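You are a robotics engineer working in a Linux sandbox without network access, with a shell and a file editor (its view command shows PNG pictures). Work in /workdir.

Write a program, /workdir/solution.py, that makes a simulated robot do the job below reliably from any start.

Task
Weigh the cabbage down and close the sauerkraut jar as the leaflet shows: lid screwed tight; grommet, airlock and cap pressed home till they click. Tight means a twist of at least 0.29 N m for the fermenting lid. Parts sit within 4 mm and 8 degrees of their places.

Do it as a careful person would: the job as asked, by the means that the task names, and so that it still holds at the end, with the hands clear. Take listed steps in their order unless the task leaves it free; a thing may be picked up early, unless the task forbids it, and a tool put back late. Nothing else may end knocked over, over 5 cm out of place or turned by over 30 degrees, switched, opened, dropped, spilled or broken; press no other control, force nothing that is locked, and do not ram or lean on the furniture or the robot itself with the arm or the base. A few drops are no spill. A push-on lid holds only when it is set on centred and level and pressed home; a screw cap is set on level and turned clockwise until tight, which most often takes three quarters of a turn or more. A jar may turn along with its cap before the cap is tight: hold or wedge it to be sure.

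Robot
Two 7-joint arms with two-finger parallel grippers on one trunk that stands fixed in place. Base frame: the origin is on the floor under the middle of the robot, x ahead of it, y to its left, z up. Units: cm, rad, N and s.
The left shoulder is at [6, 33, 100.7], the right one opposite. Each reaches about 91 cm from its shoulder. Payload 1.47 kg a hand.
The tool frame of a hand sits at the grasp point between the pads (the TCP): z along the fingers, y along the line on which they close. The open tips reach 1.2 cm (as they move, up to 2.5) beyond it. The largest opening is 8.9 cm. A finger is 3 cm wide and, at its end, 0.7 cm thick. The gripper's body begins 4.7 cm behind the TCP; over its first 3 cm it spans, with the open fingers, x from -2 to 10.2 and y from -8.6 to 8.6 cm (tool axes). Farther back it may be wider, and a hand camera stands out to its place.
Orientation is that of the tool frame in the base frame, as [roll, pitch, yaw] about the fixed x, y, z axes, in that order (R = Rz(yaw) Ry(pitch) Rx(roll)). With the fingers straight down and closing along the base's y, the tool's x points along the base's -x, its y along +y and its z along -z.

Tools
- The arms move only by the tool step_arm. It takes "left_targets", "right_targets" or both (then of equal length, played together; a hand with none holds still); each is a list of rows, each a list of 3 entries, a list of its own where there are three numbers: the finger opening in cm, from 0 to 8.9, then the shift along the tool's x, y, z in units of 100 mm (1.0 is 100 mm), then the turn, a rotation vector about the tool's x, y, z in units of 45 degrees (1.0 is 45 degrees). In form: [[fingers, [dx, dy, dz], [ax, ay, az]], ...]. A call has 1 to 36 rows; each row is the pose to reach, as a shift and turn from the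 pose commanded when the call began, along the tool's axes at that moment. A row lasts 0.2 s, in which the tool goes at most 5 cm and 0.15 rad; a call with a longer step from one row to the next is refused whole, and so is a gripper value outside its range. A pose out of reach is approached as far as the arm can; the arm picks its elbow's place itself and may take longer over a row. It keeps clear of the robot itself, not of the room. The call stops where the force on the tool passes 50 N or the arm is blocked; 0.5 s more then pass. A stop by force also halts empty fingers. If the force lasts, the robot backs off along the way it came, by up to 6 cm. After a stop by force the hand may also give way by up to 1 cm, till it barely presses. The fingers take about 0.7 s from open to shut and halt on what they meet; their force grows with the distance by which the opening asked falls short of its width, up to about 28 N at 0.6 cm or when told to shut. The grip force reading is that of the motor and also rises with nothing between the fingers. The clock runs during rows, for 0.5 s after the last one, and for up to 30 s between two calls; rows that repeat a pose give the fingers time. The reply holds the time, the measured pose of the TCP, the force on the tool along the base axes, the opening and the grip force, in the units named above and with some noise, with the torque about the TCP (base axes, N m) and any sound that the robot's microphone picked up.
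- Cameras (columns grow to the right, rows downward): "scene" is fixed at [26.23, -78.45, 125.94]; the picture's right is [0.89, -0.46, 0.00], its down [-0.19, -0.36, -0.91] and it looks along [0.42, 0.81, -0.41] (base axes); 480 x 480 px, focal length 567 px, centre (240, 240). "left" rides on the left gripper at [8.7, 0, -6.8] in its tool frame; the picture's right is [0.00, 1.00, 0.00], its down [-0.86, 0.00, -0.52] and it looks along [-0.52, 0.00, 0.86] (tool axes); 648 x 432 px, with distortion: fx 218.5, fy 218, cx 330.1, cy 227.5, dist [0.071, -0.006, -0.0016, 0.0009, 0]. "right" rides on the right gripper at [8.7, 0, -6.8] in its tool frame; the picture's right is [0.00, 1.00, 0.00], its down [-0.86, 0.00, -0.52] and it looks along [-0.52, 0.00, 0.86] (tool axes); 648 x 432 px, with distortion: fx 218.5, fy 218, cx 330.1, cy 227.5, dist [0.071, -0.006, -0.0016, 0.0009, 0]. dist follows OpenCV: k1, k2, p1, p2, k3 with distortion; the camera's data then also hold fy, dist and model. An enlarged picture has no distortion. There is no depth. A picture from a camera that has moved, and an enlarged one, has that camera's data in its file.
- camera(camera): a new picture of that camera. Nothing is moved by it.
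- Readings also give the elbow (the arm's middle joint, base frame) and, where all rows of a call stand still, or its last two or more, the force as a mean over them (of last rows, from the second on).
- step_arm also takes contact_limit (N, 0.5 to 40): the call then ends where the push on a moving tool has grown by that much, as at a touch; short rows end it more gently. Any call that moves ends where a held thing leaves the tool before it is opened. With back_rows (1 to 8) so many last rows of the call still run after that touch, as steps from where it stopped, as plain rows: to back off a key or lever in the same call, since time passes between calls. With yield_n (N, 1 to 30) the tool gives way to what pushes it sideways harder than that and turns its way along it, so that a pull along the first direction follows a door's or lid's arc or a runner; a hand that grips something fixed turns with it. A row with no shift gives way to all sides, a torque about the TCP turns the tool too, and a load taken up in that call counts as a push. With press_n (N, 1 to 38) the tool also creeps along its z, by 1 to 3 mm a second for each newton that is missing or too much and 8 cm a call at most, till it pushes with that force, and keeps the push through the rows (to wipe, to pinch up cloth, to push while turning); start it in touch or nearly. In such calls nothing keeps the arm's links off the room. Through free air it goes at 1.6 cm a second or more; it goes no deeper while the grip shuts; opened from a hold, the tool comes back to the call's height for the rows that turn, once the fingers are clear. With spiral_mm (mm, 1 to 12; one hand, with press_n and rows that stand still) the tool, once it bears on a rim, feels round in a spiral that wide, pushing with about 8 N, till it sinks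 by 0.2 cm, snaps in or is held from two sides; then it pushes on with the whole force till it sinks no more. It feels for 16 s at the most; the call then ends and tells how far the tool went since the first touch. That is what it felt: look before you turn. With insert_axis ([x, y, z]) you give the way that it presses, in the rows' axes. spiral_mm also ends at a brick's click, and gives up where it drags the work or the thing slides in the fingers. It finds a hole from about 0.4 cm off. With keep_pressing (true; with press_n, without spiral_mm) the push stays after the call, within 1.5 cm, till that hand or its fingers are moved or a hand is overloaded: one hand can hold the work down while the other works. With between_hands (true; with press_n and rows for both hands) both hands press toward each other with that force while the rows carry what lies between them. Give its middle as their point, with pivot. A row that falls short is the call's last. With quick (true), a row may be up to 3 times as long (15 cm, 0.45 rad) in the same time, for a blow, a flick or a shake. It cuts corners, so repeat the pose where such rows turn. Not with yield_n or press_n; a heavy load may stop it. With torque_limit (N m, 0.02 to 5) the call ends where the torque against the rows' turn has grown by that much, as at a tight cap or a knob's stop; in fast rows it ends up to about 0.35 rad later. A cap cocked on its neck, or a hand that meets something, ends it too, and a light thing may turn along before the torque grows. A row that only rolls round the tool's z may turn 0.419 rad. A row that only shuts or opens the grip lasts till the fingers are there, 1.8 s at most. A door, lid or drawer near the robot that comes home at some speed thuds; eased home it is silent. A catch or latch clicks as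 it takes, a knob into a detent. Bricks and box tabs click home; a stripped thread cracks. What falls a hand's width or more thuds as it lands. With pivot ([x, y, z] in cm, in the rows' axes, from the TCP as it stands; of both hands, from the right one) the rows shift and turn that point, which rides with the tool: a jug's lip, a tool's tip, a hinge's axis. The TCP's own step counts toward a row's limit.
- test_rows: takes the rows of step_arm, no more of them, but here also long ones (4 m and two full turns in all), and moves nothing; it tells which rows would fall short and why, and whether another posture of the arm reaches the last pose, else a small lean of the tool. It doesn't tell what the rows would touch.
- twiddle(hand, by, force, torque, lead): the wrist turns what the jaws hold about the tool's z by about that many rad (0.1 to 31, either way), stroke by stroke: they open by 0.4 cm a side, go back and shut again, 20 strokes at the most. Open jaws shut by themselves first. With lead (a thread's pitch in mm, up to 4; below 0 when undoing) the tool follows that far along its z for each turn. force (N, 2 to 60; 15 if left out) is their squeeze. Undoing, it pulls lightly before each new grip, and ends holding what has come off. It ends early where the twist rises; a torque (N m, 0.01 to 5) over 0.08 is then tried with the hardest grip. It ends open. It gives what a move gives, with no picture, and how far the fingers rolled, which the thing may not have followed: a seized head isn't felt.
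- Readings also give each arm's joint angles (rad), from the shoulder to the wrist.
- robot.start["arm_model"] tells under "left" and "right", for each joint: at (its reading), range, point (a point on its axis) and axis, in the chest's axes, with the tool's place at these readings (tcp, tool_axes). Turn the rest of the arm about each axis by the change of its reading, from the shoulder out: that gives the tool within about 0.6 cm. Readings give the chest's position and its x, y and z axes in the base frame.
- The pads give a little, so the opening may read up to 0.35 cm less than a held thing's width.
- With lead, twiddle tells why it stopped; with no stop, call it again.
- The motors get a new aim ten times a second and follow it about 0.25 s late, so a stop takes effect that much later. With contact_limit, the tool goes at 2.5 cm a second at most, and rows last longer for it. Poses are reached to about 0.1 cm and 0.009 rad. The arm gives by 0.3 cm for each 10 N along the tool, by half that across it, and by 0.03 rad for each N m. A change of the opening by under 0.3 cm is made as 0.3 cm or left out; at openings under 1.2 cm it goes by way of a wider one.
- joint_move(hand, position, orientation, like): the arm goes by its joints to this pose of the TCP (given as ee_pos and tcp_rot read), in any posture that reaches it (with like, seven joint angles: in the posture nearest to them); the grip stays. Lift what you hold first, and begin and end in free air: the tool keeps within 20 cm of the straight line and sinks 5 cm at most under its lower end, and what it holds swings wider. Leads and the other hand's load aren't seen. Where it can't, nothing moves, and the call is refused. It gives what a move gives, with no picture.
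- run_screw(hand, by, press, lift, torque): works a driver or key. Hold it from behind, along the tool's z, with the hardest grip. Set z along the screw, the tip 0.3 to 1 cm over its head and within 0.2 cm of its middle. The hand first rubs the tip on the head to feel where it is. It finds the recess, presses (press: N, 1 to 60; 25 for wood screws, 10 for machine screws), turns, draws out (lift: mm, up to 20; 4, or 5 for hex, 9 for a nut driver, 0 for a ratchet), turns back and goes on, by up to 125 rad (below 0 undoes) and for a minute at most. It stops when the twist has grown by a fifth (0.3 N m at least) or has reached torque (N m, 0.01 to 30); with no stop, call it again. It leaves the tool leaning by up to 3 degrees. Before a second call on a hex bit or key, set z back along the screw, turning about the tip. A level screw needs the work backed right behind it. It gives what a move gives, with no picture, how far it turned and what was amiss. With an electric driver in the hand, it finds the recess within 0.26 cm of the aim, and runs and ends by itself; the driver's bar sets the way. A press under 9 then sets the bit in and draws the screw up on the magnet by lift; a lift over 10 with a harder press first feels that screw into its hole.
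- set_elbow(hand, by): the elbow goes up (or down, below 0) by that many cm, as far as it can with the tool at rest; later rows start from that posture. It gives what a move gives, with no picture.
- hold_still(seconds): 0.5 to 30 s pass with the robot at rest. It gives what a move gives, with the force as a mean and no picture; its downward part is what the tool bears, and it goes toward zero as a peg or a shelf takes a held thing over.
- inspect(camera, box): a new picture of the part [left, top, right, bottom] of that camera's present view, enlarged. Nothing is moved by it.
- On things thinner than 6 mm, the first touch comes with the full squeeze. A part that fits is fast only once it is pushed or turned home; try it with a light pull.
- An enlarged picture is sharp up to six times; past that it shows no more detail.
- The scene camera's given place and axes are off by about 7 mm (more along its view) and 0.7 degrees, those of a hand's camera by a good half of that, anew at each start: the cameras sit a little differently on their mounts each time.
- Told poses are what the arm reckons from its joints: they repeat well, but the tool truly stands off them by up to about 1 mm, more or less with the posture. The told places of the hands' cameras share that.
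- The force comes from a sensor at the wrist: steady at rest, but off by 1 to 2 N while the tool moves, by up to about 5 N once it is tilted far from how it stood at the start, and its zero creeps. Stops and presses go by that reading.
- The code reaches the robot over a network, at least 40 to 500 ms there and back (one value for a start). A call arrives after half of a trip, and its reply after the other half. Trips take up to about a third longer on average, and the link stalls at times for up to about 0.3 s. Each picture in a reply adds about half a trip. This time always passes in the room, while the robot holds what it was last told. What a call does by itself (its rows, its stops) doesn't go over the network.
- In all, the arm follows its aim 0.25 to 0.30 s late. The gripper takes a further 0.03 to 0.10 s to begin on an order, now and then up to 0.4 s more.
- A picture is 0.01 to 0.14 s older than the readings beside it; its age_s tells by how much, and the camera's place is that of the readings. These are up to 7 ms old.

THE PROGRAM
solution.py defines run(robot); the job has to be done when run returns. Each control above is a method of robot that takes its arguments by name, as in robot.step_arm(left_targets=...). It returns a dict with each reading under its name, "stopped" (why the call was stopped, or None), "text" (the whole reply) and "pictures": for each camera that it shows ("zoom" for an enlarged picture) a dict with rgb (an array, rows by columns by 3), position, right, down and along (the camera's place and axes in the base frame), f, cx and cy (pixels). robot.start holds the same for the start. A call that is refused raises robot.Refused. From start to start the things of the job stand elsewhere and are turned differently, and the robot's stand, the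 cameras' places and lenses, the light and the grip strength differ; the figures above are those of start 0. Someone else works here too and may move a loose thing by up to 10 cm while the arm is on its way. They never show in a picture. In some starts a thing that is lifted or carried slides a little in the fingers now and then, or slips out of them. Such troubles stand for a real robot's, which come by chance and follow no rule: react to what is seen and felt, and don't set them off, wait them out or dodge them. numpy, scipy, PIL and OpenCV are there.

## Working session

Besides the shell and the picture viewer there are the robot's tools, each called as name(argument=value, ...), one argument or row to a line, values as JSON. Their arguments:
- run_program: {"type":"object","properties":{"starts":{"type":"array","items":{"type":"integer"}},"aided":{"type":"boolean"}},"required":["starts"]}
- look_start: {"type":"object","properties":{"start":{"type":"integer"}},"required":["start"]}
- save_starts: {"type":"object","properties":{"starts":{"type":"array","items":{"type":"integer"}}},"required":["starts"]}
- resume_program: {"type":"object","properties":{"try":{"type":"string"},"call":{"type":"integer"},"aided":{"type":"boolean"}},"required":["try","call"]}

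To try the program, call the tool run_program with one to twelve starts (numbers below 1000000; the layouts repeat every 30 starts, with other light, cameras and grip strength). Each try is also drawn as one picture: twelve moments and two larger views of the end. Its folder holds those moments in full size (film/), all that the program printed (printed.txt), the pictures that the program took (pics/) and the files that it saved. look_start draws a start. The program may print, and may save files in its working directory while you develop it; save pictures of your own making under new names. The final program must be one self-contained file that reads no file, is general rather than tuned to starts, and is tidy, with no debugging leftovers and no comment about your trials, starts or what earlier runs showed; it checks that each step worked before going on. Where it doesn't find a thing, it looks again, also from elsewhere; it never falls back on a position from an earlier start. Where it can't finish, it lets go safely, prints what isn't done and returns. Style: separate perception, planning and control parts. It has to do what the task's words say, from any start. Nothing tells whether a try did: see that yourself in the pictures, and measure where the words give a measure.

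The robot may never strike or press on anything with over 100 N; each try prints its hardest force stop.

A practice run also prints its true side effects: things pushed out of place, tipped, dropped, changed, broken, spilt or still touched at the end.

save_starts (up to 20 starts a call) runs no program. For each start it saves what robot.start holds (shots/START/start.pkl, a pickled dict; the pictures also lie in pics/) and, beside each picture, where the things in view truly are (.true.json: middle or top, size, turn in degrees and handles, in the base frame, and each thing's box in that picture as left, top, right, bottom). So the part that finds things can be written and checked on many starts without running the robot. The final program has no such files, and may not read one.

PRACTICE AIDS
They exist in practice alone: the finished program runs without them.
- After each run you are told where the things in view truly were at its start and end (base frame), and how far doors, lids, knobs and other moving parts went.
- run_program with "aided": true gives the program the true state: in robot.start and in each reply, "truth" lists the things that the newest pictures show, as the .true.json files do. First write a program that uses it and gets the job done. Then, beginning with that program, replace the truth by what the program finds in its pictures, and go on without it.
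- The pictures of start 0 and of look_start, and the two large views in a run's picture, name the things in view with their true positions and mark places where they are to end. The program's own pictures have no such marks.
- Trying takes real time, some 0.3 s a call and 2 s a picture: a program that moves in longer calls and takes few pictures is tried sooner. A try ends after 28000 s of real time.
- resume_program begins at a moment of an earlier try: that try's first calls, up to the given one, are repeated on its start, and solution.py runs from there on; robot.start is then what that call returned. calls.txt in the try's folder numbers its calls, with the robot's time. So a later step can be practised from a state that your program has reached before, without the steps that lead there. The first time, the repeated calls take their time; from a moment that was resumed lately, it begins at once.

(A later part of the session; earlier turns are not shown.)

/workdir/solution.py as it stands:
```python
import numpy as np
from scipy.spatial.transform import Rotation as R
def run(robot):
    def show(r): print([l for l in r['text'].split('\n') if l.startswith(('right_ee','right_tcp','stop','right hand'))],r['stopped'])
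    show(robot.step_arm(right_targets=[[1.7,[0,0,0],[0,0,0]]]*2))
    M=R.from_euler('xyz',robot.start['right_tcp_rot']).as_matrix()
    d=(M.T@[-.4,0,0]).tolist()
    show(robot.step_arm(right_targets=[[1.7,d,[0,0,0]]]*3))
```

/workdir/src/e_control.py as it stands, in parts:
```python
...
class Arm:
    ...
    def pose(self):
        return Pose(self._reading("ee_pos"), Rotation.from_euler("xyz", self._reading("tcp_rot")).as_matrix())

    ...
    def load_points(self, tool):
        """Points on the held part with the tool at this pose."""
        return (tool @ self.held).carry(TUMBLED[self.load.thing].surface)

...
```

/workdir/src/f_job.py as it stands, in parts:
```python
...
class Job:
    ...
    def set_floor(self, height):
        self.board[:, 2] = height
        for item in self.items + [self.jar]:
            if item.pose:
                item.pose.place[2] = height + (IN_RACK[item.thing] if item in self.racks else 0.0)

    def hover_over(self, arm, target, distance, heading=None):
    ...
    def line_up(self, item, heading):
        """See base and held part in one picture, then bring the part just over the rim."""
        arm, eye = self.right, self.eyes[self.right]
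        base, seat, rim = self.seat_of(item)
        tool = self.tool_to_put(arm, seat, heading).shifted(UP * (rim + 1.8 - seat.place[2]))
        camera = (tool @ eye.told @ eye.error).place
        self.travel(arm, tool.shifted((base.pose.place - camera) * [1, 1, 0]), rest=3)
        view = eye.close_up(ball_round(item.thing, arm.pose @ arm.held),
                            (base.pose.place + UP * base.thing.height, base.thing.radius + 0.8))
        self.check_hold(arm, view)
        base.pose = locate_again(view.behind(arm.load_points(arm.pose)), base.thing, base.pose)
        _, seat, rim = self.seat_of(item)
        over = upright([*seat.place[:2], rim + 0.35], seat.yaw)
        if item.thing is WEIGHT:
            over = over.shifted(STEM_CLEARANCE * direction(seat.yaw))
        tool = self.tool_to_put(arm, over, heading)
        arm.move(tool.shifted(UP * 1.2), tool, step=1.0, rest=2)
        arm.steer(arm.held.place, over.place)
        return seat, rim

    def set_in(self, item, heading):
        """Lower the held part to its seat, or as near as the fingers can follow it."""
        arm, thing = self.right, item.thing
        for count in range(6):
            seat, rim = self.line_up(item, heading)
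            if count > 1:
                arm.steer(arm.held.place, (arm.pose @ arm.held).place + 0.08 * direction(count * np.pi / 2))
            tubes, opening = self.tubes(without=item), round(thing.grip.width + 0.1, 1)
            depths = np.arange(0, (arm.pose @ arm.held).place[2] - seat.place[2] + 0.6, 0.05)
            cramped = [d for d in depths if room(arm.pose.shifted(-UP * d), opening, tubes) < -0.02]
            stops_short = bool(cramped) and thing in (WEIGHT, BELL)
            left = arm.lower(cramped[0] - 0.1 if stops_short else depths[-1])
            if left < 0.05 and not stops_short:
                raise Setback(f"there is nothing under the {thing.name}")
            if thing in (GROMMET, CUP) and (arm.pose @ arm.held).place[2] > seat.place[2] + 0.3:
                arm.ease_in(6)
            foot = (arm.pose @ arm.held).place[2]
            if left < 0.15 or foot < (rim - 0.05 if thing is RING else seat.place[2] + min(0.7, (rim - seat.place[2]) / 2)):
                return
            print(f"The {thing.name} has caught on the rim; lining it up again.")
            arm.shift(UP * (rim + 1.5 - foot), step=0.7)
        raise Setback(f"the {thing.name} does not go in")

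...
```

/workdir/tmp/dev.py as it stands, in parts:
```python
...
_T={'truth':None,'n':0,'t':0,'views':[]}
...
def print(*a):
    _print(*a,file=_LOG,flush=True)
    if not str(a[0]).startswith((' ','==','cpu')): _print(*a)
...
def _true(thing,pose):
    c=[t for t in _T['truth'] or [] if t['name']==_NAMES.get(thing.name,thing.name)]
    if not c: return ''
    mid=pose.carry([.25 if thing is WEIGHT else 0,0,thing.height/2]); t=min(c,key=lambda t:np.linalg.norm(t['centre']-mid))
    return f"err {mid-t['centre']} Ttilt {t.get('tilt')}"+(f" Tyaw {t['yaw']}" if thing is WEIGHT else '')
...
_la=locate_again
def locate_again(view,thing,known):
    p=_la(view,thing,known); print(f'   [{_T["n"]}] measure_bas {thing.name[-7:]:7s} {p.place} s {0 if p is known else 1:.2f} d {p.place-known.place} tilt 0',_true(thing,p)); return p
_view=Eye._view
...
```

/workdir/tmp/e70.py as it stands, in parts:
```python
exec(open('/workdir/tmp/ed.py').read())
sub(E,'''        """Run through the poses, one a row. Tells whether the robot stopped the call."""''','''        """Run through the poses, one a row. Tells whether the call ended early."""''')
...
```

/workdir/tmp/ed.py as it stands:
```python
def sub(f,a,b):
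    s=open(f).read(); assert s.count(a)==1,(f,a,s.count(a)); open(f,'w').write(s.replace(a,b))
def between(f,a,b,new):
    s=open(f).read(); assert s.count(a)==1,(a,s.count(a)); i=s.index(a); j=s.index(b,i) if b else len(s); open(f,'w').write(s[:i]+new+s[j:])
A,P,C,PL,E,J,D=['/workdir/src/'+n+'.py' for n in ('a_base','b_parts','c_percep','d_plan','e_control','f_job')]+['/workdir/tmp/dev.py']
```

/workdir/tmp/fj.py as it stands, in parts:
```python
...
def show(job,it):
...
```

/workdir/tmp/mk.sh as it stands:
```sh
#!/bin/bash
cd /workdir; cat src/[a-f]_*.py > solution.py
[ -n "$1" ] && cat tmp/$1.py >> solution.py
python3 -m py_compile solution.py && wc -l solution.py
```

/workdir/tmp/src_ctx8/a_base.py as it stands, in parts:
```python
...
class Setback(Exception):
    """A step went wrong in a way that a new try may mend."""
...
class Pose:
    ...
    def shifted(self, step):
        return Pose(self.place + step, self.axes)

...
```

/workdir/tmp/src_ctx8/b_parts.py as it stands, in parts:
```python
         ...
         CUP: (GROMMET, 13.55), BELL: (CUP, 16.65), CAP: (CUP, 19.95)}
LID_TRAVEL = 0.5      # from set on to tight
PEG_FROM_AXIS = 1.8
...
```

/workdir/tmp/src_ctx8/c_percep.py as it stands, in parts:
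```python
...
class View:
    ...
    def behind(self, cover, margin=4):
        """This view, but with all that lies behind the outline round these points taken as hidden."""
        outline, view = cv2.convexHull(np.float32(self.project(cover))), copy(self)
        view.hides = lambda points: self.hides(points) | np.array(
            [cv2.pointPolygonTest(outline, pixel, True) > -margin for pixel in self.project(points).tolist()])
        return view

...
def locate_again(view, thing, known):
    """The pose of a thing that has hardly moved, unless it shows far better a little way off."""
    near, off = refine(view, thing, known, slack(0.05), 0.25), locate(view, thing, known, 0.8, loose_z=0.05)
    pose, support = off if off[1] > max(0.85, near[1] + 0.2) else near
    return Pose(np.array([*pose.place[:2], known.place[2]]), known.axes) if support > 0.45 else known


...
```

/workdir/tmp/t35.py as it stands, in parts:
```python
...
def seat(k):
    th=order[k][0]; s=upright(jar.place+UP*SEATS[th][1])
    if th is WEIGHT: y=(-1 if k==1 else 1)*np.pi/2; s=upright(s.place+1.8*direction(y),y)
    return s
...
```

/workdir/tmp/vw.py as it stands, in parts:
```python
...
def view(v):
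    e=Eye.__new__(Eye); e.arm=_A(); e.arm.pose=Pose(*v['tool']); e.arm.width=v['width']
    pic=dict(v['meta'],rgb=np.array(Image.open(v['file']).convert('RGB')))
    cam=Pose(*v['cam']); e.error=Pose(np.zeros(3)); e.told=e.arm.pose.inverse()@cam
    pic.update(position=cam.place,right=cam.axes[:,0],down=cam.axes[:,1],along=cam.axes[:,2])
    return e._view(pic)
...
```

```bash
cd /workdir; for f in runs/047*/log.txt runs/054*/log.txt runs/066*/log.txt; do echo -n "$(basename $(dirname $f)) "; awk '/== fit grommet/{p=1} /== fit airlock/{p=0} p' $f | grep "lower left\|ease_in\|press_home\|HELD" | head -5 | sed 's/.*HELD.*s \([0-9.]*\) d.*err \(.*\) Ttilt/H \1 \2/; s/.*lower left [0-9.-]* foot \[[^ ]* *[^ ]* *\([0-9.]*\) *\]/L \1/; s/.*ease_in foot \[[^ ]* *[^ ]* *\([0-9.]*\) *\]/E \1/; s/.*press_home latched \(.\) foot \[[^ ]* *[^ ]* *\([0-9.]*\) *\]/P\1 \2/' | tr '\n' ' ' | sed 's/  */ /g' | cut -c1-150; echo; done
```

```text
047_start30 H 0.94 [ 0.15 0.01 -0.07] 2 L 88.74 P1 88.59 

047_start31 H 1.00 [ 0. -0.04 -0.08] 1 L 88.85 P0 88.52 [264] lower left 0.51 foot None P1 93.6 

047_start32 H 1.00 [-0.03 -0.04 -0.3 ] 0 L 88.46 P1 88.33 

047_start33 H 0.72 [ 0.05 -0.06 -0.27] 0 L 88.56 P1 88.43 

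047_start34 H 0.97 [-0.03 0.01 -0.05] 0 L 88.73 P1 88.59 

047_start35 H 1.00 [ 0.09 0.05 -0.04] 0 L 88.78 P1 88.44 

047_start36 
047_start37 H 1.00 [0.04 0.05 0.02] 0 L 88.78 P0 88.47 [243] lower left 0.55 foot None P1 93.54 

047_start38  [207] lower left 0.11 foot None H 1.00 [ 0.02 -0.01 0.02] 0 L 88.86 P0 88.41 [238] lower left 0.43 foot None 

047_start39 H 1.00 [ 0.02 -0.01 -0.05] 0 L 88.8 P1 88.65 

047_start40 H 1.00 [-0.04 0.07 -0.06] 2 L 88.75 P1 88.36 

047_start41 H 0.97 [ 0.19 0.06 -0.11] 2 L 88.71 P1 88.26 

054_start60 H 0.78 [ 0.04 -0.02 -0.08] 0 L 88.79 P1 88.63 

054_start61 
054_start62 
054_start63 H 0.97 [0.12 0.05 0.22] 0 L 89.06 E 89.13 H 0.44 [ 0.11 -0.02 0.25] 0 L 89.06 

054_start64 H 1.00 [ 0.14 -0.03 0.03] 0 L 88.88 P1 88.73 

054_start65 H 1.00 [0.01 0.16 0.04] 0 [286] lower left 1.16 foot [ 73.97 -24.76 77.43] [290] lower left 1.06 foot [ 74.16 -24.62 77.43] [296] lower left 1.11 foot

054_start66 H 1.00 [-0.01 -0.1 -0.1 ] 0 L 88.72 P1 88.63 

054_start67 H 0.91 [ 0.09 -0.09 -0.03] 1 L 89.41 E 88.8 P1 88.66 

054_start68 H 0.97 [-0.01 -0.06 -0.03] 0 L 88.77 P1 88.55 

054_start69 
066_start70 H 0.97 [ 0.01 0.1 -0.1 ] 0 [277] lower left 0.53 foot None P1 93.5 

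066_start71 
066_start72 H 1.00 [ 0.07 0.03 -0.14] 0 L 88.68 P1 88.58 

066_start73 H 0.82 [ 0.05 0.03 -0.05] 1 L 88.8 P1 88.41 

066_start74 H 0.58 [ 0.17 -0.07 -0.1 ] 0 L 89.46 E 88.87 H 0.56 [ 0.19 0.02 -0.02] 1 L 89.68 

066_start75 H 1.00 [ 0.01 0.01 -0.08] 1 L 88.72 P1 88.24 

066_start76 H 1.00 [-0.06 -0.01 -0.08] 0 L 88.76 P1 88.37 

066_start77 H 0.97 [0.04 0.05 0.1 ] 2 L 89.26 E 89.26 H 0.44 [ 0.12 -0. 0.45] 2 L 89.26 
```

```bash
cd /workdir; awk '/== fit grommet/{p=1} p' runs/066_start74/log.txt | grep -v "CONTACT\|push \[" | sed 's/  */ /g' | cut -c1-150 | head -120
```

```text
== fit grommet t 520.9 call 274
 [277] measure grommet [ 74.06 -25.13 76.14] s 1.00 d [ 0.01 0.02 -0.32] tilt 0.0 err [ 0.06 -0.13 -0.31] Ttilt 0
 [281] pick_up grommet [ 74.13 -25.24 76.37] s 0.88 d [ 0.07 -0.11 -0.09] tilt 0.0 err [ 0.13 -0.24 -0.08] Ttilt 0
 [283] pick_up h -10->10 lean 31 goal [81.58 -9.09 88.42] merit 3.6 w 1.64 f 9.4 q [-0.36 0.06 0.23]
 [285] HELD grommet [77.37 -9.57 91.05] s 0.58 d [ 0.06 -0.02 0. ] tilt 0.2 err [ 0.17 -0.07 -0.1 ] Ttilt 0
 [285] measure_bas lid [81.58 -9.11 86.07] s 1.00 d [-0.01 -0.02 0. ] tilt 0 err [ 0.08 -0.11 -0.33] Ttilt 0
 [293] lower left 1.62 foot [81.6 -9.08 89.46]
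 [295] ease_in foot [81.68 -9.05 88.87]
The grommet has caught on the rim; lining it up again.
 [298] HELD grommet [77.3 -9.68 91.03] s 0.56 d [-0.01 0.03 0. ] tilt 0.2 err [ 0.19 0.02 -0.02] Ttilt 1
 [298] measure_bas lid [81.55 -9.12 86.07] s 1.00 d [-0.02 -0.01 0. ] tilt 0 err [ 0.05 -0.12 -0.33] Ttilt 0
 [303] lower left 1.85 foot [81.58 -9.19 89.68]
 [305] ease_in foot [81.56 -9.16 89.54]
The grommet has caught on the rim; lining it up again.
 [308] HELD grommet [77.21 -9.56 91.12] s 0.62 d [-0.03 0. -0. ] tilt 0.1 err [ 0.21 0.04 -0.03] Ttilt 0
 [308] measure_bas lid [81.55 -9.07 86.07] s 1.00 d [-0.01 0.05 0. ] tilt 0 err [ 0.05 -0.07 -0.33] Ttilt 0
 [314] lower left 1.68 foot [81.47 -9.05 89.54]
 [316] ease_in foot [81.49 -9.03 89.59]
The grommet has caught on the rim; lining it up again.
 [319] HELD grommet [77.24 -9.66 91.07] s 0.62 d [ 0.01 0. -0. ] tilt 0.1 err [ 0.14 0.04 -0.08] Ttilt 1
 [319] measure_bas lid [81.55 -9.11 86.07] s 1.00 d [-0. -0.03 0. ] tilt 0 err [ 0.05 -0.11 -0.33] Ttilt 0
 [331] lower left 1.59 foot [81.58 -9.06 89.46]
 [333] ease_in foot [81.61 -9.06 89.45]
The grommet has caught on the rim; lining it up again.
 [336] HELD grommet [77.27 -9.57 91.1 ] s 0.62 d [-0.02 0. -0. ] tilt 0.2 err [ 0.17 0.03 -0.05] Ttilt 1
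 [336] measure_bas lid [81.54 -9.11 86.07] s 1.00 d [-0.01 -0. 0. ] tilt 0 err [ 0.04 -0.11 -0.33] Ttilt 0
 [348] lower left 1.60 foot [81.5 -9.05 89.44]
 [350] ease_in foot [81.55 -9.01 88.85]
The grommet has caught on the rim; lining it up again.
 [353] HELD grommet [77.32 -9.64 91.09] s 0.56 d [ 0.04 -0. -0. ] tilt 0.4 err [ 0.11 0.06 -0.06] Ttilt 3
 [353] measure_bas lid [81.56 -9.1 86.07] s 1.00 d [0.02 0.01 0. ] tilt 0 err [ 0.06 -0.1 -0.33] Ttilt 0
 [365] lower left 0.93 foot [81.55 -9.03 88.78]
 [367] ease_in foot [81.62 -8.98 88.86]
The grommet has caught on the rim; lining it up again.
Trying again: the grommet does not go in.
 [375] lower left 1.05 foot [ 74.2 -25.24 77.35]
 [379] lower left 1.12 foot [ 74.54 -25.06 77.33]
 [383] lower left 1.05 foot [ 74.28 -24.95 77.35]
 [389] lower left 1.10 foot [ 74.01 -25.04 77.35]
 [393] lower left 1.09 foot [ 74. -25.36 77.33]
 [397] lower left 1.01 foot [ 74.23 -25.54 77.34]
 [401] lower left 1.08 foot [ 74.64 -25.45 77.32]
 [404] lower left 6.42 foot [ 74.7 -25.41 77.34]
 [409] measure grommet [ 74.6 -25.44 77.05] s 0.94 d [ 0. 0.02 -0.29] tilt 0.5 err [ 0.09 -0.14 -0.3 ] Ttilt 0
 [417] STUDY grommet mid [ 74.59 -25.47 78.71] tilt 176.3 az -25 score 0.46 open 0.00 err [ 0.09 -0.17 0.41] Ttilt 0
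 [422] measure grommet [ 74.59 -25.45 77.02] s 0.79 d [ 0.03 -0. -0.32] tilt 0.5 err [ 0.08 -0.15 -0.33] Ttilt 0
 [430] STUDY grommet mid [ 74.48 -25.42 78.13] tilt 6.0 az -14 score 0.54 open 0.00 err [-0.02 -0.12 -0.17] Ttilt 0
 [432] measure grommet [ 74.58 -25.44 77.05] s 0.81 d [ 0.2 -0.04 -0.14] tilt 0.0 err [ 0.08 -0.14 -0.3 ] Ttilt 0
 [435] pick_up grommet [ 74.63 -25.56 77.14] s 0.98 d [ 0.24 -0.17 -0.05] tilt 0.0 err [ 0.13 -0.26 -0.21] Ttilt 0
 [437] pick_up h -10->10 lean 31 goal [81.56 -9.1 88.42] merit 4.1 w 1.6 f 7.5 q [-0.36 0.04 0.23]
 [439] HELD grommet [77.67 -9.63 91.03] s 0.70 d [ 0.05 -0.08 -0.02] tilt 0.1 err [ 0.17 -0.03 -0.22] Ttilt 1
 [439] measure_bas lid [81.56 -9.1 86.07] s 1.00 d [-0. -0.01 0. ] tilt 0 err [ 0.06 -0.1 -0.33] Ttilt 0
 [445] lower left 0.73 foot [81.57 -9.08 88.57]
 [449] ['heard: snap'] z 92.6
 [450] press_home latched 1 foot [81.58 -9.06 88.51]
 [454] misfit grommet [81.6 -9.13 88.39] s 0.79 d [ 0.05 -0.02 -0.03] tilt 0.0 err [ 0.1 -0.13 -0.36] Ttilt 0
== fit airlock cup t 825.2 call 454
 [457] measure ock cup [ 74.08 -30.96 74.94] s 1.00 d [ 0.02 0.01 -0.31] tilt 0.0 err [ 0.08 -0.16 -0.31] Ttilt 0
 [460] pick_up ock cup [ 74.32 -30.98 75.2 ] s 0.67 d [ 0.24 -0.02 -0.06] tilt 0.0 err [ 0.32 -0.18 -0.05] Ttilt 0
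 [462] pick_up h 10->10 lean 31 goal [81.6 -9.13 88.22] merit 6.2 w 3.35 f 26.7 q [0.07 0.21 0.23]
 [463] ['heard: thud'] z 100.1
 [463] DRILL drop airlock cup at [77.39 -9.52 92.11]
Trying again: the airlock cup slipped out of the fingers.
 [467] misfit ock cup [82. -9.93 88.22] s 0.00 d [ 0.4 -0.8 0. ] tilt 0.0 err [13.4 11.27 15.17] Ttilt 90
The airlock cup does not sit right yet.
 [481] STUDY airlock cup mid [ 68.71 -21.31 76.18] tilt 89.8 az 56 score 0.53 open 0.00 err [ 0.11 -0.11 -0.52] Ttilt 90
 [483] find_rack rack [ 74.09 -30.93 77.25] s 1.00 d [ 0.85 0.1 -0. ] tilt 0.0 
 TIP airlock cup 90->0 w 3.4 h 0 lean 65 -> h 110 lean -25 spot [ 74.09 -30.93 75.26] drop 0.00 merit 7.1 cpu 4.2
 TIP airlock cup 90->90 w 7.3 h -34 lean 0 -> h 90 lean 0 spot [ 63.52 -20.01 74.96] drop 0.00 merit 4.9 cpu 9.6
 [490] take w 7.25 f 27.2 q [ 0.43 0.83 -0.33 1.44 0.31 0.92 0.61]
 [495] lower left -0.01 foot [ 67.17 -19.99 76.38]
 [507] STUDY airlock cup mid [ 63.73 -19.76 76.25] tilt 89.5 az -180 score 0.57 open 0.00 err [ 0.13 -0.06 -0.45] Ttilt 90
 [509] find_rack rack [ 74.11 -31.01 77.25] s 1.00 d [ 0.02 -0.07 -0. ] tilt 0.0 
 TIP airlock cup 89->0 w 3.4 h 0 lean 65 -> h 110 lean -24 spot [ 74.11 -31.01 75.26] drop 0.00 merit 7.1 cpu 2.8
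 [515] take w 3.43 f 27.0 q [ 0.34 0.88 0.08 2.29 0.41 -1.19 -0.05]
 UNWIND from [ 0.34 0.78 0.09 2.35 0.43 -1.14 -0.07]
 posture from [ 0.2 0.49 0.04 2.28 0. -1.29 -0.01]
 [518] unwind [ 0.18 0.1 0.06 1.85 -0.01 0.65 0.01]
 [524] lower left 2.30 foot [ 74.18 -31. 77.42]
 [529] lower left 2.38 foot [ 74.37 -30.81 77.44]
 [533] lower left 2.40 foot [ 74.14 -30.83 77.42]
 [537] lower left 2.39 foot [ 73.79 -30.88 77.43]
 [541] lower left 2.39 foot [ 73.84 -31.11 77.42]
 [545] lower left 0.26 foot [ 74.12 -31.36 75.34]
 [557] STUDY airlock cup mid [ 74.15 -30.97 78.51] tilt 1.7 az -54 score 0.65 open 0.00 err [ 0.15 -0.07 -0.39] Ttilt 0
 [559] measure ock cup [ 74.08 -31. 74.92] s 1.00 d [-0.01 -0.12 0.06] tilt 0.0 err [ 0.08 -0.1 -0.33] Ttilt 0
 [562] pick_up ock cup [ 74.26 -31.02 75.2 ] s 0.67 d [ 0.18 -0.02 -0.06] tilt 0.0 err [ 0.26 -0.12 -0.05] Ttilt 0
 [564] pick_up h 10->10 lean 31 goal [81.6 -9.13 88.22] merit 6.2 w 3.35 f 26.9 q [0.01 0.27 0.24]
 [566] HELD ock cup [77.2 -9.68 91.6 ] s 0.84 d [-0.26 -0.13 -0.47] tilt 0.1 err [-0. -0.07 -0.45] Ttilt 0
 [566] measure_bas grommet [81.49 -9.06 88.42] s 1.00 d [-0.12 0.06 0. ] tilt 0 err [-0.01 -0.06 -0.33] Ttilt 0
 [572] lower left 0.51 foot [81.48 -9.1 88.16]
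 [577] ['heard: snap'] z 96.48
 [578] press_home latched 2 foot [81.52 -9.12 88.05]
 [582] misfit ock cup [81.58 -9.11 88.16] s 1.00 d [ 0.09 -0.05 -0.06] tilt 0.0 err [ 0.08 -0.11 -0.39] Ttilt 0
== fit float bell t 1066.0 call 582
 [585] measure at bell [ 60.09 -29.18 74.82] s 1.00 d [ 0.01 0.01 -0.13] tilt 0.0 err [ 0.09 -0.18 -0.18] Ttilt 0
 [589] pick_up at bell [ 60.17 -29.25 74.96] s 1.00 d [ 0.09 -0.07 -0. ] tilt 0.0 err [ 0.17 -0.25 -0.04] Ttilt 0
 [591] pick_up h 10->10 lean 31 goal [81.58 -9.11 91.32] merit 4.7 w 2.38 f 27.3 q [ 0.27 0.04 -0.07]
 [593] HELD at bell [77.19 -9.64 97.33] s 0.88 d [ 0.02 -0.07 -0. ] tilt 0.1 err [ 0.09 -0.04 0.03] Ttilt 0
 [593] measure_bas ock cup [81.52 -9.11 88.22] s 1.00 d [-0.06 -0. 0. ] tilt 0 err [ 0.02 -0.11 -0.33] Ttilt 0
 [595] lower left 0.16 foot [81.53 -9.1 93.66]
The float bell has caught on the rim; lining it up again.
 [598] HELD at bell [77.18 -9.66 97.29] s 1.00 d [ 0.03 -0.04 -0. ] tilt 0.1 err [ 0.18 -0.06 -0.01] Ttilt 0
 [598] measure_bas ock cup [81.53 -9.11 88.22] s 1.00 d [0.01 0.01 0. ] tilt 0 err [ 0.03 -0.11 -0.33] Ttilt 0
 [600] lower left 0.17 foot [81.54 -9.04 93.67]
The float bell has caught on the rim; lining it up again.
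 [603] HELD at bell [77.19 -9.67 97.33] s 1.00 d [-0.01 -0.01 -0. ] tilt 0.1 err [ 0.18 -0.07 0.03] Ttilt 0
 [603] measure_bas ock cup [81.55 -9.1 88.22] s 1.00 d [0.02 0.01 0. ] tilt 0 err [ 0.05 -0.1 -0.33] Ttilt 0
 [606] lower left 0.21 foot [81.49 -9.05 93.7 ]
The float bell has caught on the rim; lining it up again.
 [609] HELD at bell [77.23 -9.68 97.26] s 1.00 d [ 0.01 -0.01 -0. ] tilt 0.0 err [ 0.13 -0.08 -0.04] Ttilt 0
 [609] measure_bas ock cup [81.55 -9.13 88.22] s 1.00 d [-0. -0.03 0. ] tilt 0 err [ 0.05 -0.13 -0.33] Ttilt 0
 [615] lower left 0.21 foot [81.59 -9.21 93.7 ]
The float bell has caught on the rim; lining it up again.
 [618] HELD at bell [77.2 -9.71 97.28] s 1.00 d [-0.03 -0.01 -0. ] tilt 0.1 err [ 0.1 -0.11 -0.02] Ttilt 0
 [618] measure_bas ock cup [81.54 -9.12 88.22] s 1.00 d [-0.01 0.01 0. ] tilt 0 err [ 0.04 -0.12 -0.33] Ttilt 0
 [625] lower left 0.23 foot [81.61 -9.14 93.7 ]
The float bell has caught on the rim; lining it up again.
 [628] HELD at bell [77.2 -9.73 97.32] s 1.00 d [ 0.03 0.01 -0. ] tilt 0.4 err [ 0.11 -0.13 0.02] Ttilt 1
 [628] measure_bas ock cup [81.53 -9.11 88.22] s 1.00 d [-0.01 0.01 0. ] tilt 0 err [ 0.03 -0.11 -0.33] Ttilt 0
```

```bash
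cd /workdir; awk '/== fit press/{exit} 1' runs/066_start74/log.txt | sed 's/  */ /g' | cut -c1-200; echo; for f in runs/047*/log.txt runs/048*/log.txt runs/051*/log.txt runs/054*/log.txt runs/066*/log.txt; do echo -n "$(basename $(dirname $f)) "; grep "mount miss" $f | sed 's/np.float64//g; s/  */ /g' | tr '\n' ' ' | cut -c1-220; echo; done
```

```text
 drill ['lid', 'airlock cup']
 posture from [-0.29 -0.29 -0.53 1.86 -0.14 1.54 2.34]
 [6] sight lid [ 61.98 -20.07 73.09] s 0.88 d [ 0.21 -0.08 -0.08] tilt 0.0 err [-0.52 -0.27 -1.91] Ttilt 0
 [8] sight lid [ 61.31 -20.2 73.38] s 0.84 d [-0.67 -0.14 0.29] tilt 0.0 err [-1.19 -0.4 -1.62] Ttilt 0
 [10] sight lid [ 62.16 -21.05 73.37] s 0.90 d [ 0.84 -0.84 -0.01] tilt 0.0 err [-0.34 -1.25 -1.63] Ttilt 0
 [12] sight lid [ 61.33 -20.15 73.35] s 0.93 d [-0.83 0.9 -0.02] tilt 0.0 err [-1.17 -0.35 -1.65] Ttilt 0
 [14] sight lid [ 61.58 -19.03 73.4 ] s 0.89 d [0.25 1.12 0.06] tilt 0.0 err [-0.92 0.77 -1.6 ] Ttilt 0
 [16] sight lid [ 61.72 -20.15 73.2 ] s 0.88 d [ 0.15 -1.12 -0.2 ] tilt 0.0 err [-0.78 -0.35 -1.8 ] Ttilt 0
 mount miss 0.032 6 (np.float64(73.16397136418205), 3.0) [ 62.46 -19.87 75.04]
 [18] ['stopped in row 13 (right hand): CONTACT'] z 77.96
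 [20] lower left 0.63 foot None
 mount miss 1.530 6 (np.float64(74.95830704250587), 0.02) [ 62.39 -19.89 74.96]
 [21] calibrate (array([ 0.32, -0.76, -1.58]), array([-0.59, -0.95, -0.31]), array([ 62.39, -19.89, 74.96]))
 [24] measure_jar jar [81.57 -9.15 74.68] s 1.00 d [ 0.64 0.14 -0.28] tilt 0.0 err [ 0.07 -0.15 -0.32] Ttilt 0
 [26] measure_jar jar [81.6 -9.13 74.67] s 1.00 d [ 0.03 0.02 -0.01] tilt 0.0 err [ 0.1 -0.13 -0.33] Ttilt 0
 [28] read_label (array([81.6 , -9.13, 74.67]), np.float64(176.45166047457244), 1638)

047_start30  mount miss 0.054 6 ((74.5466694264046), 3.0) [ 62.54 -19.82 74.96]  mount miss 0.445 6 ((74.91364579582967), 0.02) [ 62.52 -19.83 74.92] 

047_start31  mount miss 0.030 6 ((75.65154238155618), 3.0) [ 62.55 -19.87 75.1 ]  mount miss 0.446 6 ((75.00104223683137), 0.02) [ 62.57 -19.87 75. ] 

047_start32  mount miss 0.037 6 ((74.87857734385554), 3.0) [ 62.36 -19.88 74.88]  mount miss 0.263 6 ((74.7134904503059), 0.02) [ 62.36 -19.88 74.72] 

047_start33  mount miss 0.042 6 ((74.51006066134222), 3.0) [ 62.38 -19.89 74.81]  mount miss 0.336 6 ((74.76651440139776), 0.02) [ 62.37 -19.89 74.77] 

047_start34  mount miss 0.063 6 ((74.92993469257317), 3.0) [ 62.51 -19.85 75.04]  mount miss 0.203 6 ((74.90113283592895), 0.02) [ 62.5 -19.85 74.9 ] 

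047_start35  mount miss 0.053 6 ((75.78548296220806), 3.0) [ 62.49 -19.8 75.1 ]  mount miss 0.522 6 ((74.92856544070366), 0.02) [ 62.52 -19.79 74.93] 

047_start36  mount miss 0.072 6 ((75.00496938142273), 3.0) [ 62.48 -19.84 75.06]  mount miss 0.164 6 ((74.92078612571476), 0.02) [ 62.48 -19.83 74.92] 

047_start37  mount miss 0.045 6 ((75.46734409709948), 3.0) [ 62.5 -19.81 75.09]  mount miss 0.261 6 ((74.9478998481258), 0.02) [ 62.52 -19.81 74.95] 

047_start38  mount miss 0.072 6 ((75.80395105938105), 3.0) [ 62.55 -19.85 75.25]  mount miss 0.397 6 ((75.04433416087468), 0.02) [ 62.59 -19.84 75.05] 

047_start39  mount miss 0.055 6 ((75.31785636130455), 3.0) [ 62.47 -19.87 75.09]  mount miss 0.086 6 ((74.9567991304412), 0.02) [ 62.49 -19.87 74.96] 

047_start40  mount miss 0.028 6 ((75.74327800086695), 3.0) [ 62.47 -19.8 75.17]  mount miss 0.267 6 ((74.93825809729168), 0.02) [ 62.49 -19.8 74.94] 

047_start41  mount miss 0.051 6 ((73.9869630204948), 3.0) [ 62.55 -19.79 74.98]  mount miss 0.830 6 ((74.88641127239015), 0.02) [ 62.51 -19.8 74.89] 

048_start42  mount miss 0.049 6 ((75.58051249849494), 3.0) [ 62.5 -19.84 75.07]  mount miss 0.511 6 ((74.94809280670223), 0.02) [ 62.53 -19.83 74.95] 

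048_start43  mount miss 0.039 6 ((75.61908772219036), 3.0) [ 62.46 -19.75 75.09]  mount miss 0.401 6 ((74.9466916209016), 0.02) [ 62.48 -19.74 74.95] 

048_start44  mount miss 0.048 6 ((74.90647436982967), 3.0) [ 62.53 -19.86 74.97]  mount miss 0.198 6 ((74.95843217078566), 0.02) [ 62.53 -19.86 74.96] 

048_start45  mount miss 0.092 6 ((75.24372280216723), 3.0) [ 62.55 -19.83 75.07]  mount miss 0.078 6 ((75.06514027186759), 3.0) [ 62.53 -19.83 75.16]  mount miss 0.061 6 ((75.16248266405219), 3.0) [ 62.54 -19.83 75.12]  mount miss 0

048_start46  mount miss 0.049 6 ((74.45092324792391), 3.0) [ 62.47 -19.79 75.08]  mount miss 0.545 6 ((75.0166916209016), 0.02) [ 62.44 -19.8 75.02] 

048_start47  mount miss 0.060 6 ((76.17804009009173), 3.0) [ 62.52 -19.87 75.21]  mount miss 0.632 6 ((75.00246750938572), 0.02) [ 62.56 -19.86 75. ] 

048_start48  mount miss 0.039 6 ((75.74368361187105), 3.0) [ 62.49 -19.86 75.08]  mount miss 0.347 6 ((74.96675670076758), 0.02) [ 62.51 -19.85 74.97] 

048_start49  mount miss 0.049 6 ((75.18268423833415), 3.0) [ 62.56 -19.9 75.15]  mount miss 0.078 6 ((75.04627910590246), 0.02) [ 62.56 -19.9 75.05] 

051_start45  mount miss 0.060 6 ((75.21785269920817), 3.0) [ 62.53 -19.83 75.07]  mount miss 0.045 6 ((74.88795205139239), 0.02) [ 62.54 -19.83 74.89] 

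051_start46  mount miss 0.048 6 ((74.55986049292368), 3.0) [ 62.47 -19.79 75.08]  mount miss 0.551 6 ((75.01651440139776), 0.02) [ 62.45 -19.8 75.02] 

051_start47  mount miss 0.039 6 ((76.10291432206434), 3.0) [ 62.53 -19.85 75.12]  mount miss 0.716 6 ((74.99636421324404), 0.02) [ 62.57 -19.84 74.99] 

051_start48  mount miss 0.051 6 ((76.00049799287997), 3.0) [ 62.49 -19.85 75.15]  mount miss 0.281 6 ((74.95641127239014), 0.02) [ 62.51 -19.84 74.96] 

051_start49  mount miss 0.053 6 ((75.18283340513737), 3.0) [ 62.56 -19.89 75.17]  mount miss 0.098 6 ((75.04641127239015), 0.02) [ 62.56 -19.89 75.05] 

054_start60  mount miss 0.058 6 ((75.29282735566989), 3.0) [ 62.52 -19.87 75.1 ]  mount miss 0.080 6 ((74.94809280670223), 0.02) [ 62.52 -19.86 74.95] 

054_start61  mount miss 0.042 6 ((75.64662494783416), 3.0) [ 62.47 -19.83 75.09]  mount miss 0.292 6 ((74.92078612571476), 0.02) [ 62.49 -19.82 74.92] 

054_start62  mount miss 0.024 6 ((75.30860791819606), 3.0) [ 62.49 -19.9 75.12]  mount miss 0.063 6 ((74.92669162090161), 0.02) [ 62.49 -19.9 74.93] 

054_start63  mount miss 0.046 6 ((74.12320787453315), 3.0) [ 62.52 -19.8 75.02]  mount miss 0.771 6 ((75.0079520513924), 0.02) [ 62.49 -19.81 75.01] 

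054_start64  mount miss 0.057 6 ((74.95237758939567), 3.0) [ 62.63 -19.9 75.16]  mount miss 0.323 6 ((75.05636421324404), 0.02) [ 62.62 -19.9 75.06] 

054_start65  mount miss 0.071 6 ((75.20038906592282), 3.0) [ 62.56 -19.72 75.1 ]  mount miss 0.256 6 ((75.0235910075624), 0.02) [ 62.55 -19.72 75.03] 

054_start66  mount miss 0.052 6 ((75.24873295104229), 3.0) [ 62.49 -19.92 75.13]  mount miss 0.081 6 ((74.91353922570389), 0.02) [ 62.51 -19.92 74.92] 

054_start67  mount miss 0.057 6 ((75.62649852676591), 3.0) [ 62.54 -19.98 75.14]  mount miss 0.211 6 ((74.97636421324404), 0.02) [ 62.56 -19.98 74.98] 

054_start68  mount miss 0.055 6 ((74.98300282164082), 3.0) [ 62.47 -19.86 75.1 ]  mount miss 0.142 6 ((74.92636421324404), 0.02) [ 62.47 -19.85 74.93] 

054_start69  mount miss 0.043 6 ((74.9018366021115), 3.0) [ 62.46 -19.83 75.04]  mount miss 0.173 6 ((74.92651440139777), 0.02) [ 62.46 -19.83 74.93] 

066_start70  mount miss 0.036 6 ((75.51445412646665), 3.0) [ 62.41 -19.77 75.06]  mount miss 0.223 6 ((74.92948339928664), 0.02) [ 62.42 -19.77 74.93] 

066_start71  mount miss 0.065 6 ((75.4805715380953), 3.0) [ 62.56 -19.96 75.17]  mount miss 0.204 6 ((74.87985866615323), 0.02) [ 62.58 -19.96 74.88] 

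066_start72  mount miss 0.041 6 ((75.35417345550678), 3.0) [ 62.46 -19.86 74.99]  mount miss 0.105 6 ((74.87464259760351), 0.02) [ 62.48 -19.86 74.88] 

066_start73  mount miss 0.031 6 ((76.22689590334748), 3.0) [ 62.43 -19.89 75.1 ]  mount miss 0.762 6 ((74.95948339928664), 0.02) [ 62.48 -19.88 74.96] 

066_start74  mount miss 0.032 6 ((73.16397136418205), 3.0) [ 62.46 -19.87 75.04]  mount miss 1.530 6 ((74.95830704250587), 0.02) [ 62.39 -19.89 74.96] 

066_start75  mount miss 0.038 6 ((76.3621108935491), 3.0) [ 62.47 -19.84 75.16]  mount miss 0.783 6 ((74.89636421324404), 0.02) [ 62.52 -19.83 74.9 ] 

066_start76  mount miss 0.014 6 ((75.20643159459733), 3.0) [ 62.46 -19.87 75.08]  mount miss 0.021 6 ((74.96948339928664), 0.02) [ 62.47 -19.87 74.97] 

066_start77  mount miss 0.042 6 ((75.39575808369261), 3.0) [ 62.49 -19.81 75.06]  mount miss 0.057 6 ((74.96811761859416), 0.02) [ 62.5 -19.81 74.97] 
```

```bash
cd /workdir; cat > tmp/e71.py <<'EOF'
exec(open('/workdir/tmp/ed.py').read())
sub(J,'''                item.pose.place[2] = height + (IN_RACK[item.thing] if item in self.racks else 0.0)
''','''                foot = height + (IN_RACK[item.thing] if item in self.racks else 0.0)
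                item.pose = item.pose.shifted(UP * (foot - item.pose.place[2]))
''')
sub(P,'''LID_TRAVEL = 0.5 ''','''# A part that comes to rest higher than this over its seat has caught on something.
CAUGHT = {DISC: 0.7, WEIGHT: 0.7, RING: 0.65, LID: 0.45, GROMMET: 0.6, CUP: 0.7, BELL: 2.3, CAP: 0.45}
LID_TRAVEL = 0.5 ''')
sub(J,'''foot < (rim - 0.05 if thing is RING else seat.place[2] + min(0.7, (rim - seat.place[2]) / 2)):''','''foot < seat.place[2] + CAUGHT[thing]:''')
EOF
python3 tmp/e71.py; awk '/== fit lid/{p=1} p' runs/066_start71/log.txt | grep -v "CONTACT\|push \[" | sed 's/  */ /g' | cut -c1-170 | head -50; grep -n "\.place\[[0-9:]*\] *[-+]\?= " src/*.py
```

```text
== fit lid t 297.7 call 131
 [134] measure lid [ 62.58 -19.94 74.95] s 1.00 d [0.02 0.01 0.07] tilt 0.0 err [ 0.08 -0.14 -0.05] Ttilt 0
 [138] pick_up lid [ 62.53 -19.88 74.91] s 0.88 d [-0.05 0.06 0.03] tilt 0.0 err [ 0.03 -0.08 -0.09] Ttilt 0
 [140] pick_up h 20->20 lean 31 goal [81.63 -9.05 86.84] merit 6.4 w 4.03 f 27.0 q [ 0.32 -0.34 -0.01]
 [142] HELD lid [ 77.78 -10.5 89.54] s 0.83 d [0. 0.06 0. ] tilt 0.1 err [ 0.08 -0.1 -0.16] Ttilt 0
 [142] measure_bas ng ring [81.63 -9.03 86.84] s 1.00 d [0.01 0.01 0. ] tilt 0 err [ 0.13 -0.13 -0.01] Ttilt 0
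 [143] DRILL drop lid at [79.34 -9.95 89.39]
Trying again: the lid slipped out of the fingers.
 [147] misfit lid [81.89 -8.99 86.83] s 0.09 d [ 0.25 0.04 -0.01] tilt 0.0 err [17.39 -1.49 11.83] Ttilt 180
The lid does not sit right yet.
 [161] STUDY lid mid [64.58 -7.66 76.58] tilt 179.1 az -31 score 0.94 open 0.00 err [ 0.08 -0.16 -0.02] Ttilt 180
 TIP lid 179->63 w 0.5 h -60 lean -45 -> h 30 lean 71 spot [64.33 6.2 74.88] drop 0.00 merit 4.3 cpu 11.9
 [166] take w 0.51 f 26.6 q [-0.04 0.89 0.24 1.37 0.56 1.28 0.93]
 [174] lower left 0.52 foot [66.55 7.49 79.42]
 UNWIND from [ 1.35 1.5 -1.17 1.97 -0.08 -1.06 1.29]
 posture from [ 1.56 1.29 -1.46 2.29 0.03 -1.25 1.25]
 [178] unwind [ 0.55 0.09 -0.03 1.85 0. 0.65 0. ]
 [190] STUDY lid mid [74.87 12.53 76.58] tilt 179.3 az -29 score 0.77 open 0.00 err [ 0.07 -0.07 -0.02] Ttilt 180
 TIP lid 179->64 w 0.5 h 20 lean 65 -> h 90 lean -52 spot [ 66.33 -14.8 74.88] drop 0.02 merit 4.3 cpu 2.4
Trying again: the fingers missed the lid.
 [206] STUDY lid mid [75.65 12.41 76.57] tilt 179.4 az 2 score 0.77 open 0.00 err [ 0.15 -0.09 -0.03] Ttilt 180
 TIP lid 179->64 w 0.5 h 2 lean 65 -> h -70 lean -51 spot [65.33 -9.8 74.88] drop 0.00 merit 4.2 cpu 2.2
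Trying again: the fingers missed the lid.
 [224] STUDY lid mid [76.38 14.9 76.59] tilt 179.3 az -40 score 0.79 open 0.00 err [ 0.08 -0.1 -0.01] Ttilt 180
 TIP lid 179->64 w 0.5 h 0 lean 65 -> h -70 lean -51 spot [65.33 -9.8 74.88] drop 0.00 merit 4.1 cpu 1.4
Trying again: the fingers missed the lid.
 [243] STUDY lid mid [77.01 15.46 76.54] tilt 178.8 az -30 score 0.85 open 0.00 err [ 0.11 -0.14 -0.06] Ttilt 180
 TIP lid 179->65 w 0.5 h 0 lean 65 -> h -70 lean -51 spot [65.33 -9.8 74.88] drop 0.18 merit 3.0 cpu 1.0
 [247] take w 0.56 f 27.2 q [ 1.15 1.49 -1.04 1.1 -0.16 0.13 1.45]
 [252] lower left 0.04 foot [64.45 -7.45 79.14]
 [267] STUDY lid mid [66.26 -0.08 76.58] tilt 179.2 az -15 score 0.92 open 0.00 err [ 0.06 -0.18 -0.02] Ttilt 180
 TIP lid 179->63 w 0.5 h -60 lean -45 -> h 30 lean 71 spot [63.33 4.2 74.88] drop -0.00 merit 4.3 cpu 11.5
 [271] take w 0.45 f 25.5 q [ 0.27 1. -0.04 1.15 0.8 1.36 0.96]
 [278] lower left 0.43 foot [65.47 5.49 79.19]
 UNWIND from [ 1.06 1.11 -0.69 2.05 -0.05 -1.11 0.65]
 posture from [ 1.27 0.71 -0.93 2.28 0.01 -1.27 0.54]
 [282] unwind [ 0.52 0.1 -0.01 1.85 0. 0.65 0. ]
 [294] STUDY lid mid [73.56 10.42 76.59] tilt 179.2 az -26 score 0.76 open 0.00 err [ 0.16 -0.18 -0.01] Ttilt 180
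 TIP lid 179->64 w 0.5 h 20 lean 65 -> h 90 lean -51 spot [ 66.33 -14.8 74.88] drop 0.00 merit 4.3 cpu 3.3
 [301] take w 0.45 f 25.7 q [ 1.14 1.35 -0.73 1.34 0.35 -0.35 0.55]
 [306] lower left 0.15 foot [ 66.26 -17.32 79.04]
 [321] STUDY lid mid [ 72.23 -19.76 76.9 ] tilt 169.5 az -83 score 0.88 open 0.00 err [ 0.03 -0.16 -0. ] Ttilt 169
 TIP lid 170->63 w 0.5 h -83 lean -35 -> h 30 lean 72 spot [64.33 6.2 74.88] drop 0.00 merit 4.0 cpu 3.8
 [325] take w 0.48 f 26.2 q [-0.04 0.81 0.07 1.43 0.64 1.08 1.09]
 [326] ['stopped in row 4 (right hand): the held thing left the tool'] z 82.67
Trying again: the lid slipped out of the fingers.
Not finished: the lid could not be picked up. Not fitted: lid, grommet, airlock cup, float bell, dust cap.
cpu 74 s
src/f_job.py:369:        arm.held.place[1] = np.sign(arm.held.place[1]) * grip.aside
src/f_job.py:490:                item.pose.place[2] = self.floor
src/f_job.py:691:                lid.pose.place[2] = lowest
```

```bash
cd /workdir; grep -h "measure_bas" runs/04[78]*/log.txt runs/05[14]*/log.txt runs/066*/log.txt | sed 's/.*measure_bas \(.......\).* s \([0-9.]*\) d.*/\1 \2/' | sort | uniq -c; grep -c "measure_bas.* s 0.00" runs/04[78]*/log.txt runs/05[14]*/log.txt runs/066*/log.txt | grep -v ":0"; cat tmp/an.py
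```

```text
      2 grommet 0.83
      1 grommet 0.96
      1 grommet 0.98
     31 grommet 1.00
      3 jar     0.00
      1 jar     0.39
      1 jar     0.41
      3 jar     0.42
      1 jar     0.43
      2 jar     0.44
      2 jar     0.45
      2 jar     0.46
      2 jar     0.47
      2 jar     0.49
      2 jar     0.54
      1 jar     0.56
      2 jar     0.61
      2 jar     0.68
      1 jar     0.69
      1 jar     0.70
      1 jar     0.73
      2 jar     0.74
      1 jar     0.75
      1 jar     0.76
      2 jar     0.77
      1 jar     0.78
      6 jar     0.79
      2 jar     0.80
      3 jar     0.83
      1 jar     0.85
      2 jar     0.87
      1 jar     0.89
      3 jar     0.90
      2 jar     0.91
      5 jar     0.92
      1 jar     0.93
    120 jar     1.00
      1 lid     0.85
      1 lid     0.86
      3 lid     0.90
      2 lid     0.93
      1 lid     0.94
      1 lid     0.95
      1 lid     0.96
      1 lid     0.97
     37 lid     1.00
      1 ng ring 0.46
      2 ng ring 0.47
      3 ng ring 0.48
      2 ng ring 0.50
      2 ng ring 0.51
      1 ng ring 0.53
     29 ng ring 1.00
      5 ock cup 0.00
      1 ock cup 0.90
      1 ock cup 0.97
      1 ock cup 0.99
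     78 ock cup 1.00
runs/048_start42/log.txt:1
runs/054_start68/log.txt:1
runs/066_start72/log.txt:6
"""anomalies in the dev logs of a run"""
import sys,glob,re,numpy as np
for d in sorted(glob.glob(f'/workdir/runs/{sys.argv[1]}*')):
    print('#####',d.split('/')[-1]); L=open(d+'/log.txt').read().split('\n'); tz=[]; last=''; snaps=[]
    for i,l in enumerate(L):
        show=False
        m=re.search(r'\] (\S+) +.*? s (\d\.\d+) d \[(.*?)\].*?(?:err \[(.*?)\] Ttilt (\S+))?(?: Tyaw (\S+))?\s*$',l)
        if m:
            who=m[1]; s=float(m[2]); dd=np.array(m[3].split(),float); e=np.array(m[4].split(),float) if m[4] else np.zeros(3)
            if who=='sight': show=s<.7
            else:
                show=s<(.4 if who=='measure_bas' else .62) or np.abs(e[:2]).max()>.2 or abs(e[2])>(.4 if who=='measure' else .28) or (m[5] not in(None,'0','1')) or (who in('HELD','misfit') and np.abs(dd).max()>.25)
                if m[6]:
                    y=float(re.search(r' yaw (\S+)',l)[1]); 
                    if abs((y-float(m[6])+180)%360-180)>2.5: show=True
                    if who=='misfit' and abs(abs(y)-90)>2.5: show=True
        elif 'Tz' in l: tz.append(re.search(r'Tz (\S+)',l)[1])
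        elif 'push [' in l: pass
        elif 'heard: snap' in l: snaps.append(re.sub(r'push \[ *\S+ +\S+ +(\S+?) *\] z \S+',r'\1N',L[i+1].strip())+(' BLK' if 'blocked' in l else '')+(' !'+l if 'pop' in l else ''))
        elif l.startswith('      ['): show='CONTACT' not in l and 'torque grew' not in l
        elif l.startswith('   UNW'): show=True
        elif l.startswith(('   ','==','cpu')): show=False
        else: show=bool(l.strip())
        if l.startswith('== fit'): last=l
        if show: print(re.sub(r' +',' ',l)[:170])
    print('  Tz',' '.join(tz[-5:]),'| snaps',snaps)
```

```bash
cd /workdir; cat > tmp/e72.py <<'EOF'
exec(open('/workdir/tmp/ed.py').read())
sub(C,'''    """The pose of a thing that has hardly moved, unless it shows far better a little way off."""''','''    """The pose of a thing that has hardly moved, unless it shows far better a little way off; None if it doesn't show."""''')
sub(C,'''known.axes) if support > 0.45 else known
''','''known.axes) if support > 0.45 else None
''')
sub(J,'''        base.pose = locate_again(view.behind(arm.load_points(arm.pose)), base.thing, base.pose)
''','''        seen = locate_again(view.behind(arm.load_points(arm.pose)), base.thing, base.pose)
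        if not seen and item.thing is BELL:
            raise Setback(f"the {base.thing.name} is not under the {item.thing.name}")
        base.pose = seen or base.pose
''')
sub(D,'''    p=_la(view,thing,known); print(f'   [{_T["n"]}] measure_bas {thing.name[-7:]:7s} {p.place} s {0 if p is known else 1:.2f} d {p.place-known.place} tilt 0',_true(thing,p)); return p''','''    r=_la(view,thing,known); p=r or known; print(f'   [{_T["n"]}] measure_bas {thing.name[-7:]:7s} {p.place} s {0 if p is known else 1:.2f} d {p.place-known.place} tilt 0',_true(thing,p)); return r''')
EOF
python3 tmp/e72.py; tmp/mk.sh dev
```

```text
2186 solution.py
```

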